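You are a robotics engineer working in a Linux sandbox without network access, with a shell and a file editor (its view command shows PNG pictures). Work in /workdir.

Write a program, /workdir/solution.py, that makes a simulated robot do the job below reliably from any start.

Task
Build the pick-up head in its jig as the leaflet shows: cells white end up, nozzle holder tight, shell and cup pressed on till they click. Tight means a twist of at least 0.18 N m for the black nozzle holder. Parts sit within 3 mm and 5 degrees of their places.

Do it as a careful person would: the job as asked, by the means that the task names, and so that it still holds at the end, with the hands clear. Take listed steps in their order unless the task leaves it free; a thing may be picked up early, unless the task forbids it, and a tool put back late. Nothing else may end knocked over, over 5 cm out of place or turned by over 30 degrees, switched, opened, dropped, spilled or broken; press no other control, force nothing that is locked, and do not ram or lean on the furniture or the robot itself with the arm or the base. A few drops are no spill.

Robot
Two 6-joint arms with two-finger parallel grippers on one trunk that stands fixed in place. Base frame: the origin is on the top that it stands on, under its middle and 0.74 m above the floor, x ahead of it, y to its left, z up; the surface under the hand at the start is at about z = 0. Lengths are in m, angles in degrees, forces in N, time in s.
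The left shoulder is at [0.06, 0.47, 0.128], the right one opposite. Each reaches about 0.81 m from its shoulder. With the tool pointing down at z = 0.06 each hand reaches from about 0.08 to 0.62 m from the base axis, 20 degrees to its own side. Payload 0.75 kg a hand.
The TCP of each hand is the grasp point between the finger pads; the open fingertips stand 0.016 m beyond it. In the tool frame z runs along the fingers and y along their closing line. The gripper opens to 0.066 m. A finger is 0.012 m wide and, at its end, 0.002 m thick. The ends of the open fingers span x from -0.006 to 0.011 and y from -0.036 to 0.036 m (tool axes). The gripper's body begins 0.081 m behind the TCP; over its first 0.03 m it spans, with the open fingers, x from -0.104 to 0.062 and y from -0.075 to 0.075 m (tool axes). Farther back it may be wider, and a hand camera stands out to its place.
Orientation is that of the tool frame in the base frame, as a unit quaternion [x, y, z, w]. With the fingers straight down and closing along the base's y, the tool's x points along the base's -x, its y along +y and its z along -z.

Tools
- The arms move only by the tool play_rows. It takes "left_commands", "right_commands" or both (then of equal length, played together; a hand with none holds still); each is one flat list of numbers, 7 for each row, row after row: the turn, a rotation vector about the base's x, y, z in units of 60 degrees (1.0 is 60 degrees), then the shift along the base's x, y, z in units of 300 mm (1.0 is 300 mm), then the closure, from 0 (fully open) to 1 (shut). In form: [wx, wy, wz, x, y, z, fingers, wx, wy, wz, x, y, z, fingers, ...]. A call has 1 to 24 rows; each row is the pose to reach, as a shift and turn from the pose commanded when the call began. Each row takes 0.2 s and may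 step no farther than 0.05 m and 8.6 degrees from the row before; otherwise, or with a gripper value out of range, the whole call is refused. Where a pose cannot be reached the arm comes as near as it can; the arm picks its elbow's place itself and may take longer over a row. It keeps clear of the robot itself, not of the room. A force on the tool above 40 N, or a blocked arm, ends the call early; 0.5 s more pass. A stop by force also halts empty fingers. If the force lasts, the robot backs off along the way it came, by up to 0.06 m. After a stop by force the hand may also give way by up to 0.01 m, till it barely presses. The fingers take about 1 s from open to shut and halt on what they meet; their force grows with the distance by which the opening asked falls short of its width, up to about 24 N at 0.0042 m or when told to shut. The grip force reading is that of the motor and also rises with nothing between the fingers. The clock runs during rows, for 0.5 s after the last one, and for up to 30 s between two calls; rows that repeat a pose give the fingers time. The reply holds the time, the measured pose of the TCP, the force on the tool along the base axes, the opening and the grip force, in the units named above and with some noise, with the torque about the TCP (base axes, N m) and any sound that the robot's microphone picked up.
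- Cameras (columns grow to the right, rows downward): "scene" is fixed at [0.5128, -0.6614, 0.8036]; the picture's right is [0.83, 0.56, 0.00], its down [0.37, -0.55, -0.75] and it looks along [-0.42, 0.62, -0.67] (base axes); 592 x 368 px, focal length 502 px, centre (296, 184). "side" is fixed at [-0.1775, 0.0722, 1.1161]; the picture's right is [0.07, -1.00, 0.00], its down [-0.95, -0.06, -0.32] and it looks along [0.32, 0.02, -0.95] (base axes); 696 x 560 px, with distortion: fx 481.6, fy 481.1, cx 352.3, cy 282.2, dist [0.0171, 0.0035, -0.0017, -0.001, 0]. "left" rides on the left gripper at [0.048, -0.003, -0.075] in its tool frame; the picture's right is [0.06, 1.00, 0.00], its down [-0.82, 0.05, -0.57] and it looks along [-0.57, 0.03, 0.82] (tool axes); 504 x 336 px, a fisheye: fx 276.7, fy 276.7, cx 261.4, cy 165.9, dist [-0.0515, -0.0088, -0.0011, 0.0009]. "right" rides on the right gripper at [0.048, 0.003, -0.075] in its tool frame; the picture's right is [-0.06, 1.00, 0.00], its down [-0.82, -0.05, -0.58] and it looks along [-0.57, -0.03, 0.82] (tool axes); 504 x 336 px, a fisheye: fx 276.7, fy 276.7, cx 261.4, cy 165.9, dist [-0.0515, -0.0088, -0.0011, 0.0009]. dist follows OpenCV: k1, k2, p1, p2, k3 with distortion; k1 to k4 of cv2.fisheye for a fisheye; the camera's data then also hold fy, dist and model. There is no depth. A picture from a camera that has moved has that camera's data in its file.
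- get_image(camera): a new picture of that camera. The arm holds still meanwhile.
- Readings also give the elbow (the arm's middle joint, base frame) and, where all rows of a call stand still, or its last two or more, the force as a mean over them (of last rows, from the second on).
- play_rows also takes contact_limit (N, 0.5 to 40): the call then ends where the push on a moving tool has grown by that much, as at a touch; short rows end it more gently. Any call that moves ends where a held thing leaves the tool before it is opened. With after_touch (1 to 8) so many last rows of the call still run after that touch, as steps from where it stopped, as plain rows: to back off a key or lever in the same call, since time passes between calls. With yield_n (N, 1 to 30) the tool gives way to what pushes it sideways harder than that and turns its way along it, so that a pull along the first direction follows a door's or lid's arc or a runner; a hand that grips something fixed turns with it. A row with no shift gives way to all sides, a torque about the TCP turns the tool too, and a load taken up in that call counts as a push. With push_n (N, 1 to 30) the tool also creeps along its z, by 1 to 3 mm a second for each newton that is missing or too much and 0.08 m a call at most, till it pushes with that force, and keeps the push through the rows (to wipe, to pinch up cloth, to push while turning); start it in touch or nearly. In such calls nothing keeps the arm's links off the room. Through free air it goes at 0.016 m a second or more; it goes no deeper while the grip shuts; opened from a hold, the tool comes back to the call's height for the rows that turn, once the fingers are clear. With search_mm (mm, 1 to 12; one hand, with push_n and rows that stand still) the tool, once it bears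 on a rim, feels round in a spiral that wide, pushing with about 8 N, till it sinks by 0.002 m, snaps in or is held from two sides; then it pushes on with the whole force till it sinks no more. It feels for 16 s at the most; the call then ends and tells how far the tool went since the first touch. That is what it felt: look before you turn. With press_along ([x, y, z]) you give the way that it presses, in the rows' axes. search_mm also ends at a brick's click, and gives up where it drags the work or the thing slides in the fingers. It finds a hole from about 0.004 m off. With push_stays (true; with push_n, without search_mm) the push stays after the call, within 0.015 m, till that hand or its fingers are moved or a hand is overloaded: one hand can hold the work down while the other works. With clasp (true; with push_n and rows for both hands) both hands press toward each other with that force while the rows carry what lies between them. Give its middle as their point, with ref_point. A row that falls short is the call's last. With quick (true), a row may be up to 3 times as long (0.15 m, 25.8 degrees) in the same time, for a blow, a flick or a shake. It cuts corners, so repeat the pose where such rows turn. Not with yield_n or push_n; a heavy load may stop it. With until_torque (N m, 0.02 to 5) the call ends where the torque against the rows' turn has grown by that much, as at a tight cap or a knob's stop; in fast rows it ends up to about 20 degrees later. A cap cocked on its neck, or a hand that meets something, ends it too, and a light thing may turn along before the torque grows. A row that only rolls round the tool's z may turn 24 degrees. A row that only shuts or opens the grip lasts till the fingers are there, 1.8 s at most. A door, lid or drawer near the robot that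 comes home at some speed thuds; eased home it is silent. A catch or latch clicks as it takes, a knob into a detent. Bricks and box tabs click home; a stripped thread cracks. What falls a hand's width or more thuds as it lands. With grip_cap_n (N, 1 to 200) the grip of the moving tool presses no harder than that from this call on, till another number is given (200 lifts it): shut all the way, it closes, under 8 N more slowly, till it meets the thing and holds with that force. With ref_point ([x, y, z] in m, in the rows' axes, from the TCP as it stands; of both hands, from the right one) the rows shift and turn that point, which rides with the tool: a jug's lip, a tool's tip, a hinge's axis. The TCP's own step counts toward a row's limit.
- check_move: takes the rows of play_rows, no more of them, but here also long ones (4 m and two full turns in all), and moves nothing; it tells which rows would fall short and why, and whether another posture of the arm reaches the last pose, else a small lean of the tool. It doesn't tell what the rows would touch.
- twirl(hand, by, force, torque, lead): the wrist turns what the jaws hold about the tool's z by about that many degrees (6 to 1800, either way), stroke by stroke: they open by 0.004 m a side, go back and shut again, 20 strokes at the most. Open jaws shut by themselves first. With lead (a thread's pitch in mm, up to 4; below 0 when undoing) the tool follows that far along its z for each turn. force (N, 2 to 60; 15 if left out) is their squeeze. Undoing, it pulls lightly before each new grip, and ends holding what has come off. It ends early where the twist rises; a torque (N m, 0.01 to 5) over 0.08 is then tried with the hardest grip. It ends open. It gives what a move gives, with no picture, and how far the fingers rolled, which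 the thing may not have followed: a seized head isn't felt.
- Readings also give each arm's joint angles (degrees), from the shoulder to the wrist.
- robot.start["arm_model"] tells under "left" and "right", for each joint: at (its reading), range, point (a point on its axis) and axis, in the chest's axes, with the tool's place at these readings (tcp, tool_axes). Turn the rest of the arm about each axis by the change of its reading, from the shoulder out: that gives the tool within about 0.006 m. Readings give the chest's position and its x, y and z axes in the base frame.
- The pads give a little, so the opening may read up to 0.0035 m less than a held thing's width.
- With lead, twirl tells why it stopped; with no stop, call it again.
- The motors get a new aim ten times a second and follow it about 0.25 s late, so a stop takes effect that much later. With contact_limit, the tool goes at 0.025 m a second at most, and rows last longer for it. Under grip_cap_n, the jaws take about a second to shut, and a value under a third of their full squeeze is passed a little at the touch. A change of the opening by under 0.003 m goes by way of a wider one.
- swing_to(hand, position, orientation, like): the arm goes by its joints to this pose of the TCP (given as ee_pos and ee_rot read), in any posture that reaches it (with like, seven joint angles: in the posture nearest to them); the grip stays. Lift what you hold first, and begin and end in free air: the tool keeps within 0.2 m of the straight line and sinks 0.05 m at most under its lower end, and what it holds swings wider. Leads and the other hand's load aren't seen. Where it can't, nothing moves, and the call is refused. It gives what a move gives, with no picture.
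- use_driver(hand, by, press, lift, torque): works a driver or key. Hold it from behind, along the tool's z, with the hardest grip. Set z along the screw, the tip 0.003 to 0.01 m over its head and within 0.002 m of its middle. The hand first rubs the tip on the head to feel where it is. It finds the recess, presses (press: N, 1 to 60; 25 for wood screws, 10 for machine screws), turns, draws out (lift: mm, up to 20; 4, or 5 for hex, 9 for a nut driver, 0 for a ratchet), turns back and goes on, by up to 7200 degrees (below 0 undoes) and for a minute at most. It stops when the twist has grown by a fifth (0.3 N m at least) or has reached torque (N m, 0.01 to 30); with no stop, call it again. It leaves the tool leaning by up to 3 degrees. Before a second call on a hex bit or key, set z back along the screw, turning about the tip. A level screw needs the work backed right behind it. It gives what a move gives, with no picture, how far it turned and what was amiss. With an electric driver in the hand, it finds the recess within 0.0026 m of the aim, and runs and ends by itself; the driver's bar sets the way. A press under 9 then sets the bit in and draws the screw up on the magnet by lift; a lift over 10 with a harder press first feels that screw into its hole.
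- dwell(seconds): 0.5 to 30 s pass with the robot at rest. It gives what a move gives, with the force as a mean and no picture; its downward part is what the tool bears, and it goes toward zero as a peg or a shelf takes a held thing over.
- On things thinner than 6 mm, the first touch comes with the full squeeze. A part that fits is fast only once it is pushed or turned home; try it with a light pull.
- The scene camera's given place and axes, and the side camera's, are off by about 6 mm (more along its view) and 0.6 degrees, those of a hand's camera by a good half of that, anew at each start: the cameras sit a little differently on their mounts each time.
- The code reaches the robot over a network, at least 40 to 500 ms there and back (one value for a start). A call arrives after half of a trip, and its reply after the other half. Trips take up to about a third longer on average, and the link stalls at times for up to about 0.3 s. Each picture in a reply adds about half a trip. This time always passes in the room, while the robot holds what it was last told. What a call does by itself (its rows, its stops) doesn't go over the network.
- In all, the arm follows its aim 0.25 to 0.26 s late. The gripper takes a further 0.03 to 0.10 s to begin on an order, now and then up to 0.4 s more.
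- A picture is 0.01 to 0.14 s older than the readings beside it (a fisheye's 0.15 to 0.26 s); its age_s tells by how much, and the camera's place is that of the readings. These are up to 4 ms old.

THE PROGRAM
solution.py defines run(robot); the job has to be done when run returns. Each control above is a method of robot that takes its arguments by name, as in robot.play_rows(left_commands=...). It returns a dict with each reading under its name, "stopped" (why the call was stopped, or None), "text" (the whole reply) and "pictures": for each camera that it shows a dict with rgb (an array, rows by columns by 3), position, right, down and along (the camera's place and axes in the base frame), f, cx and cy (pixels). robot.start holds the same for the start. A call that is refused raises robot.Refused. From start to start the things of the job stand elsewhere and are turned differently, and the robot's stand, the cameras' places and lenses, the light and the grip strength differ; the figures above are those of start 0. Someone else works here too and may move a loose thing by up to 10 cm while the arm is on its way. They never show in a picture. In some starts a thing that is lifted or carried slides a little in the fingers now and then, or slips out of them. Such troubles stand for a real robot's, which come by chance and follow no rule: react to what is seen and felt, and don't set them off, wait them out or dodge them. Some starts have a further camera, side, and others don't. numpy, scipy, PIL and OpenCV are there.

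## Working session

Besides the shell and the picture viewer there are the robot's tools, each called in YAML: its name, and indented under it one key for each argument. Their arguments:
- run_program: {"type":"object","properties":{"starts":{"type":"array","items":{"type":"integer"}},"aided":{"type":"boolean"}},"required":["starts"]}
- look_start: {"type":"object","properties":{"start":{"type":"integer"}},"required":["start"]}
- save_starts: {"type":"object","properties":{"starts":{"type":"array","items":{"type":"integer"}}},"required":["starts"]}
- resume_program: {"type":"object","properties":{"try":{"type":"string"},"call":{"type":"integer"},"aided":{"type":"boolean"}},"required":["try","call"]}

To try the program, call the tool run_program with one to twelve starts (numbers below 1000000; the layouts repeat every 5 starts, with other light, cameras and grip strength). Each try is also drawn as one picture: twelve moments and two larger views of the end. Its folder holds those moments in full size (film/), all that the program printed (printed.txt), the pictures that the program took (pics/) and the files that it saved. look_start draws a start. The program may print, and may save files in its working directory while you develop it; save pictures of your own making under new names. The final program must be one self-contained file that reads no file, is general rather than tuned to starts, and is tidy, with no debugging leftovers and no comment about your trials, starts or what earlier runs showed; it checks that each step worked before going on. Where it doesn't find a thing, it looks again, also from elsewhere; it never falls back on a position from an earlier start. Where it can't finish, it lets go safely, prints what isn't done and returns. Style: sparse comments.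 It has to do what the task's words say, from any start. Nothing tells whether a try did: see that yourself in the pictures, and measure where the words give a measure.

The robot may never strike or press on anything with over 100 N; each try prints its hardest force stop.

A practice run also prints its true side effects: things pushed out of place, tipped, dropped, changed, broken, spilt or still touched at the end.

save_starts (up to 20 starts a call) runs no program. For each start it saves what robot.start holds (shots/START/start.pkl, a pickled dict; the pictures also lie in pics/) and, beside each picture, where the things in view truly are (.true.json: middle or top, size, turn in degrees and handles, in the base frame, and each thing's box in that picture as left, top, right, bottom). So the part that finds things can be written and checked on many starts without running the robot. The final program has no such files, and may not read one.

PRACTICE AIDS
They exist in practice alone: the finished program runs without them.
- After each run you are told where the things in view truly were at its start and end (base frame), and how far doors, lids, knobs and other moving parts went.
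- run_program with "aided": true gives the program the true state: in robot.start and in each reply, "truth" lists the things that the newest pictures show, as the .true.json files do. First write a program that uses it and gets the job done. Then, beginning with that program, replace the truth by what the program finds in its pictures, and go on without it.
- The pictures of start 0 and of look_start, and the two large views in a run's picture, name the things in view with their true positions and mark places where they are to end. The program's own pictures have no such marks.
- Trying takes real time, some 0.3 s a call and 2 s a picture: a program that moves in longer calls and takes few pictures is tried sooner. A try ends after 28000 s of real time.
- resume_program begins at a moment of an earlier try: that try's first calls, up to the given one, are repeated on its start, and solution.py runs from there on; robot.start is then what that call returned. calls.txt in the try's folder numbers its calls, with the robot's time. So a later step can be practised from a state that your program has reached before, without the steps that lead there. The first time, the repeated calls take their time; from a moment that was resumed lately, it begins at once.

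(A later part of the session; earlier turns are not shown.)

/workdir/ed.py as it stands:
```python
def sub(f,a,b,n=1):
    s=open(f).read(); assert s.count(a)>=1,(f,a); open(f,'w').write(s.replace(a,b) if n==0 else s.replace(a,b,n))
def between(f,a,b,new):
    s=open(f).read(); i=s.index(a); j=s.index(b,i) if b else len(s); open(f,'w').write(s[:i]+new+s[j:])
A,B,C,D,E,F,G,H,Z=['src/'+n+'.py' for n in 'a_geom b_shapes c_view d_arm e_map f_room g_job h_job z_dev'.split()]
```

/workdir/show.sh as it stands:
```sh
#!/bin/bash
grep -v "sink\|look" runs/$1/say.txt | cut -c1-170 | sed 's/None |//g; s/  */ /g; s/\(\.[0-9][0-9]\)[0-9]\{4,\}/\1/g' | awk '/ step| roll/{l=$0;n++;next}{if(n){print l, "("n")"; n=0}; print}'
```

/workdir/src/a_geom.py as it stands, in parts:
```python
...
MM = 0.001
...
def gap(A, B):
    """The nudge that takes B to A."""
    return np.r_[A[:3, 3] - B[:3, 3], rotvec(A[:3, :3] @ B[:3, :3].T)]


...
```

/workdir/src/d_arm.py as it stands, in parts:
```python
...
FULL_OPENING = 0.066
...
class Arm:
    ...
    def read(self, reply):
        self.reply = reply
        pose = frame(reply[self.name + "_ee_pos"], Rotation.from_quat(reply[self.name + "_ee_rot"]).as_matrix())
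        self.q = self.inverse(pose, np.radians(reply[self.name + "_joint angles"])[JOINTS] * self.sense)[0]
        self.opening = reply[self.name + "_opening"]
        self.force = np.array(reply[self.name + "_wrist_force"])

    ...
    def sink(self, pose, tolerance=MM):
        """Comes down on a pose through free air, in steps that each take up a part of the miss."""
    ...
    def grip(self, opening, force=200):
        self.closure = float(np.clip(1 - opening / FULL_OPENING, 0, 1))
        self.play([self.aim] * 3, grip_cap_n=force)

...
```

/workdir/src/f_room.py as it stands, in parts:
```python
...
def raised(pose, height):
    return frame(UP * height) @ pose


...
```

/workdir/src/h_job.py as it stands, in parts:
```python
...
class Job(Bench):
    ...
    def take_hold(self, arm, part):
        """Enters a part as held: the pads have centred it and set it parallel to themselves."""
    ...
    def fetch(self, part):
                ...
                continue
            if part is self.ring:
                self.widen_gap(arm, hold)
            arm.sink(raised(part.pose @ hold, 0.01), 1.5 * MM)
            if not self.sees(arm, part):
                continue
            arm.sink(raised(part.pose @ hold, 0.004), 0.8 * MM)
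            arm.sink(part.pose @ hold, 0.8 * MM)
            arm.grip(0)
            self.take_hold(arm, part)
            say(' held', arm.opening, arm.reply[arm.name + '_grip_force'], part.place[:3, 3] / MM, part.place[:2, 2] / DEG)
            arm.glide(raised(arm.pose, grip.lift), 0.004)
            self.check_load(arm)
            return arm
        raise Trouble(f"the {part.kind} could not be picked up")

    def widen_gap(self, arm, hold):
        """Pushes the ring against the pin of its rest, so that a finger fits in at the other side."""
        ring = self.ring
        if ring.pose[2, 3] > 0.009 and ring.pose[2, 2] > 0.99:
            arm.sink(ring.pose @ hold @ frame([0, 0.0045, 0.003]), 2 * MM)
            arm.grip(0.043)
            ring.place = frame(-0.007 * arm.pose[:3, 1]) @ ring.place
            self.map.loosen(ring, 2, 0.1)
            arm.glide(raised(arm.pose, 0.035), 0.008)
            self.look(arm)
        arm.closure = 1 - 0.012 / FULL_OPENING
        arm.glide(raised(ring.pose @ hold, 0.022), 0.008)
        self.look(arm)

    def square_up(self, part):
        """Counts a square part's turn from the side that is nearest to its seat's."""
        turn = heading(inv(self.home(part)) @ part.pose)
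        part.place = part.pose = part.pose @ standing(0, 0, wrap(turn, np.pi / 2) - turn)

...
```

View /workdir/v/m.png

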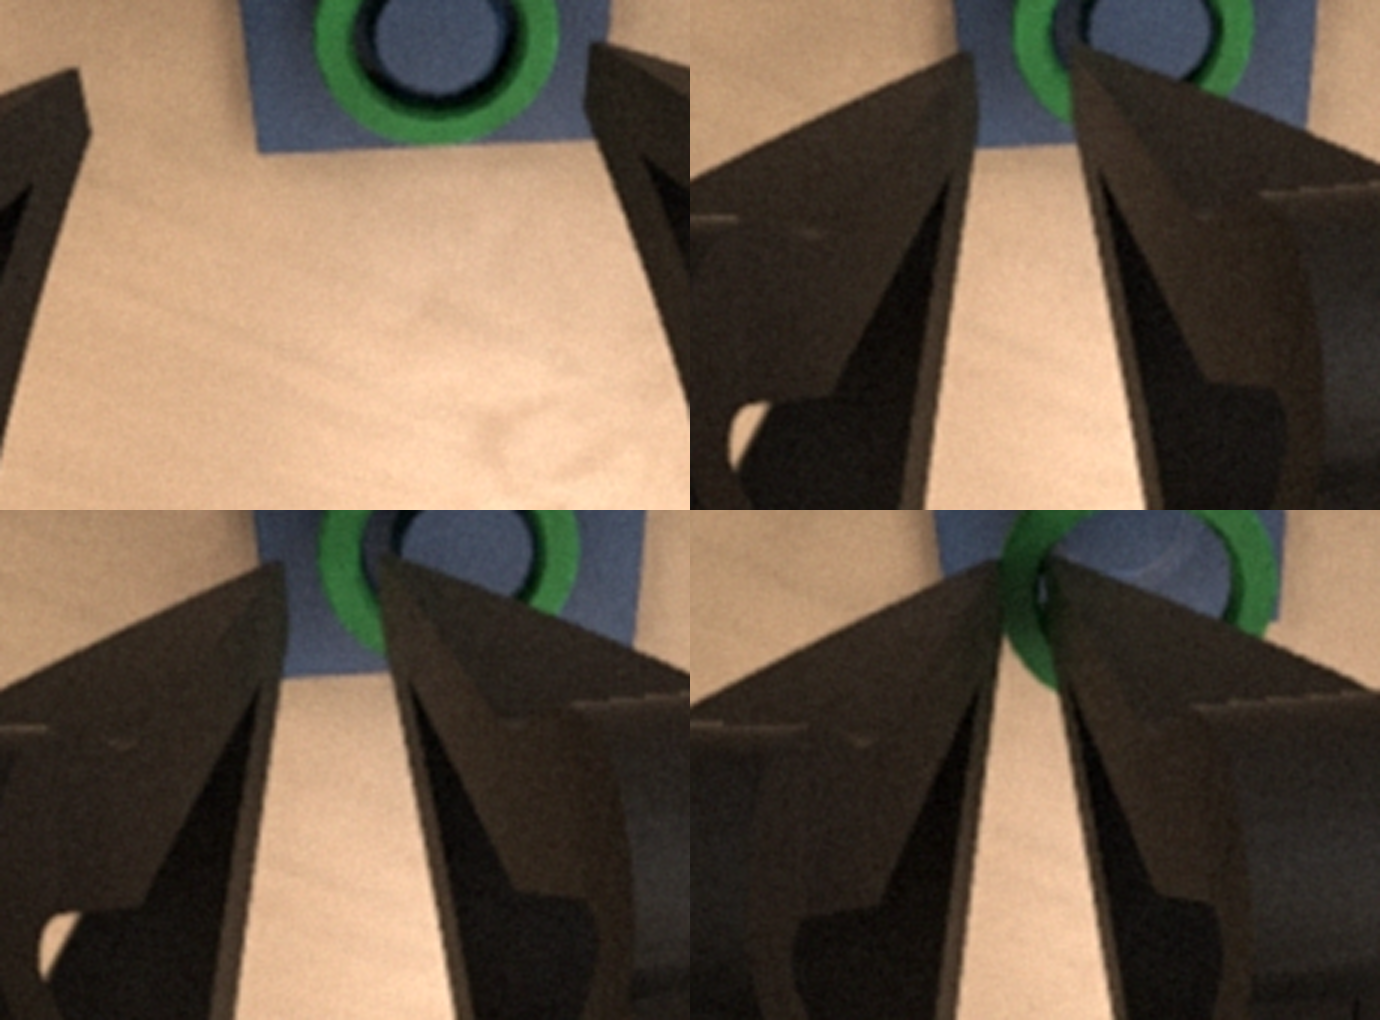

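```bash
cd /workdir && python3 - <<'E'
from ed import *
sub(H,'''            arm.grip(0)
            self.take_hold(arm, part)
''','''            arm.grip(0)
            if part is self.ring:
                self.deepen_pinch(arm, part.pose @ hold)
            self.take_hold(arm, part)
''')
sub(H,"arm.closure = 1 - 0.012 / FULL_OPENING","arm.closure = 1 - 0.0102 / FULL_OPENING")
sub(H,'''    def square_up(''','''    def deepen_pinch(self, arm, goal):
        """Takes the ring anew where the fingers, which have now centred it, stopped too high to hold it well."""
        for _ in range(3):
            short = gap(arm.pose, goal)[2]
            if short > 0.0006:
                say('  deepen', short, arm.opening, arm.force)
                arm.grip(0.009)
                arm.sink(raised(arm.pose, -short - 0.0005), MM)
                arm.grip(0)

    def square_up(''')
E
cat > stat.py <<'E'
import pickle,sys,glob,re,numpy as np
Z=dict(cell=0.039,pump=0.040,shell=0.055,filter=0.088,ring=0.079,holder=0.107,cup=0.134)
for run in sorted(glob.glob('runs/'+sys.argv[1]+'_*'),key=lambda r:int(r.split('start')[1])):
    say=open(run+'/say.txt').read()
    c=lambda k:len(re.findall(k,say,re.M))
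    picks=re.findall(r'^pick (\S+)(?: \w+)? (l|r)\w+ ([\d.]+) lean ([\d.]+)',say,re.M)
    print(run[5:],' '.join(f'{k[:2]}{a}{round(float(l))}' for k,a,_,l in picks),'| push',' '.join(x[:2] for x in re.findall(r'^push (\S+)',say,re.M)),'| T',c('^TROUBLE'),'set',c('^set down'),'deep',c('deepen'),'feel',c(' feel'),'enter',c('^  enter'),'pop',c("'pop'"),'ring',re.findall(r' held 0.00\d+ \S+ \[ *\S+ +\S+ +([\d.]+)',say))
E
mv stat.py st.py; python3 st.py 046
```

```text
046_start0 cel0 cel0 pul0 shl0 fil0 sel0 nor12 cur12 | push se cu cu | T 0 set 0 deep 0 feel 0 enter 7 pop 2 ring ['17.66']
046_start1 cel6 cel20 pul0 shl0 shl0 fil0 sel0 nol6 cur0 | push se se cu cu cu | T 0 set 0 deep 0 feel 0 enter 8 pop 0 ring ['16.97']
046_start2 cel0 cel36 pul0 shl28 fil0 ser0 nol0 cur12 | push cu cu cu | T 0 set 0 deep 0 feel 0 enter 6 pop 0 ring ['18.84']
046_start3 cel12 cel20 pul0 shl6 fil0 ser0 nor0 cur0 | push cu cu cu cu | T 0 set 0 deep 0 feel 0 enter 7 pop 0 ring ['18.24']
046_start4 cer0 cer12 pur0 shr6 fir0 ser0 nor0 cul28 | push cu cu cu | T 0 set 0 deep 0 feel 0 enter 6 pop 0 ring ['20.26']
046_start5 cel0 cel0 pul0 shl0 fil0 sel0 nor12 cur12 | push cu | T 0 set 0 deep 0 feel 0 enter 7 pop 0 ring ['19.32']
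046_start7 cel6 cel36 pul0 shl28 fil0 ser0 nol0 cur12 | push se cu | T 0 set 0 deep 0 feel 0 enter 6 pop 0 ring ['16.81']
046_start13 cel12 cel20 pul0 shl6 fil0 ser0 nor0 cur0 | push ce cu cu cu | T 0 set 0 deep 0 feel 0 enter 6 pop 0 ring ['16.81']
046_start17 cel0 cel28 pul0 shl28 fil0 ser0 nol0 cur12 | push cu cu cu cu | T 0 set 0 deep 0 feel 1 enter 6 pop 0 ring ['18.71']
046_start19 cer0 cer12 pur0 shr6 fir0 ser0 | push  | T 9 set 0 deep 0 feel 0 enter 6 pop 0 ring ['20.35']
```

```bash
cd /workdir && ./show.sh 046_start0 | awk '/checkpoint screw/{p=1} p' | grep -v route | head -50;  for s in 3 17; do ./show.sh 046_start$s | awk '/checkpoint 7/{p=1} p' | grep -v "route\|merits" | head -50; done
```

```text
== checkpoint screw call 443 t None
strokes -0.25 left 180.0
 roll 84.23 [-1.26 -0.27 21.91] [ 0.1 -2.8 1.1] 0.0 0.0323 stopped in row 4 (left hand): the torque grew by the amount asked; the commanded pose is now the m (25)
 tighten 83.99 0.070 [-1.15 -0.17 21.71] [-0.4 -1.2 8. ] []
 tighten 82.87 0.135 [-1.07 -0.37 21.79] [-0.1 2.8 6. ] []
 tighten 82.10 0.179 [-1.08 -0.36 21.67] [ 0.1 -0.3 8.3] []
 tighten 80.75 0.186 [-1.08 -0.26 21.67] [ 0.6 -1.5 8.9] []
 tighten 79.53 0.206 [-1.07 -0.17 21.69] [ 0.2 -1. 8.5] []
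 tighten 78.22 0.193 [-1.06 -0.18 21.69] [ 0. -0.9 8.9] []
 tighten 76.94 0.219 [-1.05 -0.06 21.61] [ 0.1 -2.4 8.8] []
 tighten 75.61 0.214 [-0.95 -0.17 21.7 ] [-0.4 1.5 7. ] []
 tighten 74.41 0.223 [-0.95 -0.18 21.6 ] [-1.1 2.1 6.8] []
 tighten 72.65 0.185 [-1.04 -0.09 21.42] [-0.2 -0.6 10.3] []
 tighten 70.90 0.129 [-1.33 0.1 21.33] [-0.8 -0.1 11.8] []
 tighten 70.01 0.141 [-1.36 0.12 21.09] [-0.2 0.8 8.7] []
 tighten 68.57 0.143 [-1.54 0.21 21.03] [-0.4 -0.6 8.6] []
 tighten 67.39 0.146 [-1.75 0.22 20.91] [-1.7 1.3 9.7] []
 tighten 66.07 0.131 [-1.87 0.33 20.78] [-0.8 1.4 8.4] []
 tighten 64.95 0.165 [-1.86 0.32 20.8 ] [-0.6 0.4 9. ] []
 tighten 63.73 0.198 [-1.85 0.31 20.72] [-1. 0.4 7.6] []
 tighten 62.57 0.198 [-1.64 0.41 20.71] [-1.5 1.6 7.8] []
 tighten 61.43 0.203 [-1.54 0.41 20.61] [0.5 0.3 9.5] []
 tighten 59.84 0.232 [-1.34 0.4 20.61] [-1. 1.5 6.1] []
 roll 85.25 [-0.06 0.55 20.28] [ 0.5 -2.1 0.4] 0.01 0.0315 stopped in row 3 (left hand): the torque grew by the amount asked; the commanded pose is now the  (1)
 tighten 85.34 0.085 [-0.06 0.46 20.08] [ 1.5 -1.7 9.4] ['pop', 'snap']
 tighten 84.34 0.253 [-0.06 0.37 20.08] [ 0.1 -0.4 8.1] ['pop', 'snap']
 merits [0.7 0.7 0.67 0.19]
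 result [ 0.07 -0.01 0.29 -0.06 -0.1 -0. ] [([0.14, 0.09, 0.107], 0)]
== checkpoint 7 call 765 t None
pick cup right 0.93 lean 11.99 yaw 71.13
 held 0.015 24.4 [ 8.55 -0. 18.49] [-12.09 0. ]
insert cup 0.36
 step [-0.4 0.42 3.25] [0.4 3. 3. ]  (2)
 press [-0.05 3.23 16.16] [0.9 4.8 3.3] 
 press [-0.17 1.92 13.25] [0.6 3.6 4.5] 
 press [-0.16 2.32 13.06] [-0.7 -1.3 5.6] 
 press [ 0.04 2.51 10.65] [-1.8 -2.9 5.6] heard: snap
 merits [0.82 0.82]
 result [-0.11 -3.1 5.52 3.3 0.09 0. ] [([0.14, 0.09, 0.134], 1)]
push cup 2.10 left 88.59 overhang 0.00 0.00
 step [-0.17 -1.55 1.63] [-0.5 -2.3 8.8]  (9)
 press [ 3.74 -1.34 17.75] [-0.4 -3.6 14. ] 
 press [ 3.87 -1.47 17.71] [-0.7 -2.9 14.9] 
 press [ 3.87 -1.37 17.71] [-0.5 -0.5 16.1] 
 merits [0.8 0.83]
 result [-3.12 0.45 5.49 -2.05 -4.32 0. ] [([0.14, 0.09, 0.134], 0)]
push cup 0.09 left -20.28 overhang 0.00 0.00
 step [ 0.39 -0.69 0.96] [ 1.9 -3.8 11.4]  (9)
 press [-0.99 -4.35 17.49] [ 0.5 -3.6 12.8] 
 press [-0.99 -4.24 17.49] [ 0.8 -2.1 15.1] 
== checkpoint 7 call 650 t None
pick cup right 0.14 lean 0.0 yaw 100.09
 held 0.0148 28.2 [ 3.39 -0. 18.55] [-0.15 0. ]
insert cup 0.21
 step [ 0.48 0.09 -1.88] [0.3 8.4 6.6]  (6)
 press [-2.56 3.1 17.6 ] [0.9 4.3 5.4] 
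 press [-2.56 2.11 15.27] [0.2 0.8 3.8] heard: snap
 result [-0.06 0.08 0.13 -2.55 -0.83 0. ] [([0.09, 0.04, 0.135], 1)]
push cup 0.35 right -70.95 overhang 0.00 0.00
 step [-0.47 -0.04 0.93] [-0.3 9.5 8.8]  (6)
 press [ 3.11 1.38 16.43] [0.1 8. 8.5] 
 press [ 3.11 0.88 16.42] [ 0.9 -1.3 3.7] 
 press [ 3.21 0.58 16.51] [-0.7 -2.4 7.1] 
 press [ 3.21 0.48 16.51] [ 0. 1.3 10.4] 
 press [ 3.21 0.37 16.39] [-0.3 -4.3 11.8] 
 press [ 3.21 1.17 16.41] [ 0.1 6.1 19.8] 
 result [-3.04 -1.14 5.43 1.52 -3.63 0. ] [([0.09, 0.04, 0.134], 0)]
push cup 0.43 right 16.23 overhang 0.00 0.00
 step [0.17 0.16 1.33] [-0.1 8. 9.5]  (11)
 press [-1.05 3.41 17.67] [ 0.6 8. 11.1] 
 press [-1.05 3.21 17.67] [-0.6 -0.1 8.4] 
 press [-0.95 2.51 17.64] [ 0.2 -2. 9.3] 
 press [-0.95 3.21 17.66] [ 0.8 6.3 17.7] 
 press [-0.95 3.01 17.66] [-0.6 2.2 18.2] 
 result [ 0.37 -2.71 5.66 2.7 0.75 0. ] [([0.09, 0.04, 0.134], 0)]
push cup 0.29 right 98.58 overhang 0.00 0.00
 step [0.35 0.23 1.43] [ 0.8 10.1 8.2]  (8)
 press [ 4.31 0.94 17.93] [0.2 7.3 7.8] 
 press [ 4.2 0.74 18.13] [-0.2 1.2 6.6] 
 press [ 4.3 0.04 18.02] [-0.2 -3.7 5.8] 
 press [ 4.4 0.24 17.92] [-0.7 -1.7 10.1] 
 press [ 4.4 0.04 17.91] [-0.7 -1.5 11.4] 
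 press [ 4.4 0.54 17.83] [ 0.6 6.8 20.6] 
 press [ 4.4 0.05 17.73] [ 0.3 7.2 22.6] 
 press [ 4.2 -0.85 17.92] [-1.4 -4.8 19.4] 
 press [ 4.3 0.05 17.54] [ 0.9 7.4 29. ] 
 result [-2.79 -0.66 5.56 0.57 -3.77 0.01] [([0.09, 0.04, 0.134], 0)]
push cup 0.41 right 6.12 overhang 0.00 0.00
 step [0.14 0.33 1.2 ] [0.1 8.8 8.3]  (10)
 press [-0.29 3.81 17.61] [ 0.3 8.7 10.3] 
 press [-0.29 3.21 17.71] [-0.3 0.9 8.1] 
 press [-0.39 2.71 17.8 ] [-0.5 -3.3 7.7] 
 press [-0.29 3.01 17.7 ] [ 0.6 4.2 14.4] 
 press [-0.29 2.71 17.59] [-0.3 -6. 13.8] 
 press [-0.29 3.31 17.5 ] [ 0.4 5.6 19.6] 
 press [-0.29 3.01 17.39] [ 0.2 4.6 23.5] 
 press [-0.39 2.61 17.69] [-0.6 -0.9 23.5] 
 press [-0.29 1.72 17.38] [-0.4 -5.6 21.5] 
 press [-0.19 2.02 17.29] [ 0.7 0. 28.4] 
 press [-0.19 1.92 17.29] [-0.2 -4.3 28. ] 
== checkpoint 7 call 582 t None
pick cup right 0.95 lean 11.99 yaw 71.16
 held 0.0148 24.0 [ 8.06 -0. 18.92] [-11.91 0. ]
insert cup 0.32
 step [0.03 1.44 1.58] [1.2 2.3 3.1]  (4)
 press [ 0.95 3.37 17.73] [-0.2 -4.4 1.6] 
 press [ 1.15 3.16 17.23] [1.1 1.3 7.3] 
 press [ 1.34 2.67 15.52] [-0.3 -0.5 6.9] 
 press [ 0.93 2.08 12.81] [0.3 2.2 7.9] heard: snap
 result [-0.08 0.07 0.06 -1.51 0.15 0. ] [([0.14, 0.09, 0.134], 1)]
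push cup 2.12 left -87.12 overhang 0.00 0.00
 step [-0.28 -0.61 0.47] [-0.4 -1.1 7.8]  (5)
 press [ 3.94 -0.71 16.91] [ 0.5 -1.1 11.7] 
 press [ 3.96 -0.63 16.84] [ 0.2 0.9 10.4] 
 press [ 3.97 -0.83 16.78] [ 0.6 -3.2 16.2] 
 result [-2.91 -0.08 5.71 -0.83 -3.24 0. ] [([0.14, 0.09, 0.134], 0)]
push cup 0.08 left -1.07 overhang 0.00 0.00
 step [ 0.08 -0.69 1.84] [-0.2 -2.6 7.6]  (9)
 press [ 0.04 -4.8 18.29] [0.6 1. 8.3] 
 press [ 0.25 -4.91 18.09] [-0.8 2.6 10.9] 
 press [ 0.26 -4.81 17.99] [ 0.4 -1.8 16. ] 
 press [ 0.22 -4.68 17.95] [ 1. 0.4 17.6] 
 press [ 0.13 -4.69 17.94] [ 1.5 -2.2 21. ] 
 result [-0.2 2.96 5.63 -4.07 -0.03 0. ] [([0.14, 0.09, 0.134], 0)]
push cup 0.12 left -86.98 overhang 0.00 0.00
 step [ 0.06 -0.04 1.36] [0. 0. 8.5]  (10)
 press [ 4.35 -0.31 18.03] [-0.5 0.5 10.2] 
 press [ 4.45 -0.22 17.93] [ 0. 0.3 13.2] 
 press [ 4.56 -0.42 17.97] [-0.8 1.8 17.5] 
 press [ 4.46 -0.32 17.97] [ 0. -1.1 21.5] 
 press [ 4.44 -0.3 17.94] [-0.4 2.9 20.4] 
 press [ 4.54 -0.1 17.84] [ 0.1 0.9 26.6] 
 result [-2.96 0.03 5.71 -0.51 -2.81 0. ] [([0.14, 0.09, 0.134], 0)]
push cup 0.08 left -0.86 overhang 0.00 0.00
 step [ 0.31 -0.28 1.75] [ 0.2 -0.8 8.8]  (10)
 press [ 0.35 -4.37 18.26] [ 1.1 -1.9 12.5] 
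 press [ 0.47 -4.47 18.31] [-0.4 3.1 13.4] 
 press [ 0.58 -4.38 18.21] [-0.4 -1.8 17.3] 
 press [ 0.58 -4.38 18.21] [-1. -0.5 19.3] 
 press [ 0.58 -4.38 18.21] [ 0.2 2.5 20.5] 
 press [ 0.69 -4.38 18.11] [ 0.2 -2.1 27.1] 
 press [ 0.69 -4.38 18.11] [-0.5 1.9 26.5] 
 press [ 0.69 -4.28 18.11] [-0.3 3.8 29.4] 
 press [ 0.69 -4.28 18.11] [-0.1 -0.7 34.8] 
 result [-0.03 -0.06 0.08 1.82 -0.22 0. ] [([0.14, 0.09, 0.134], 0)]
```

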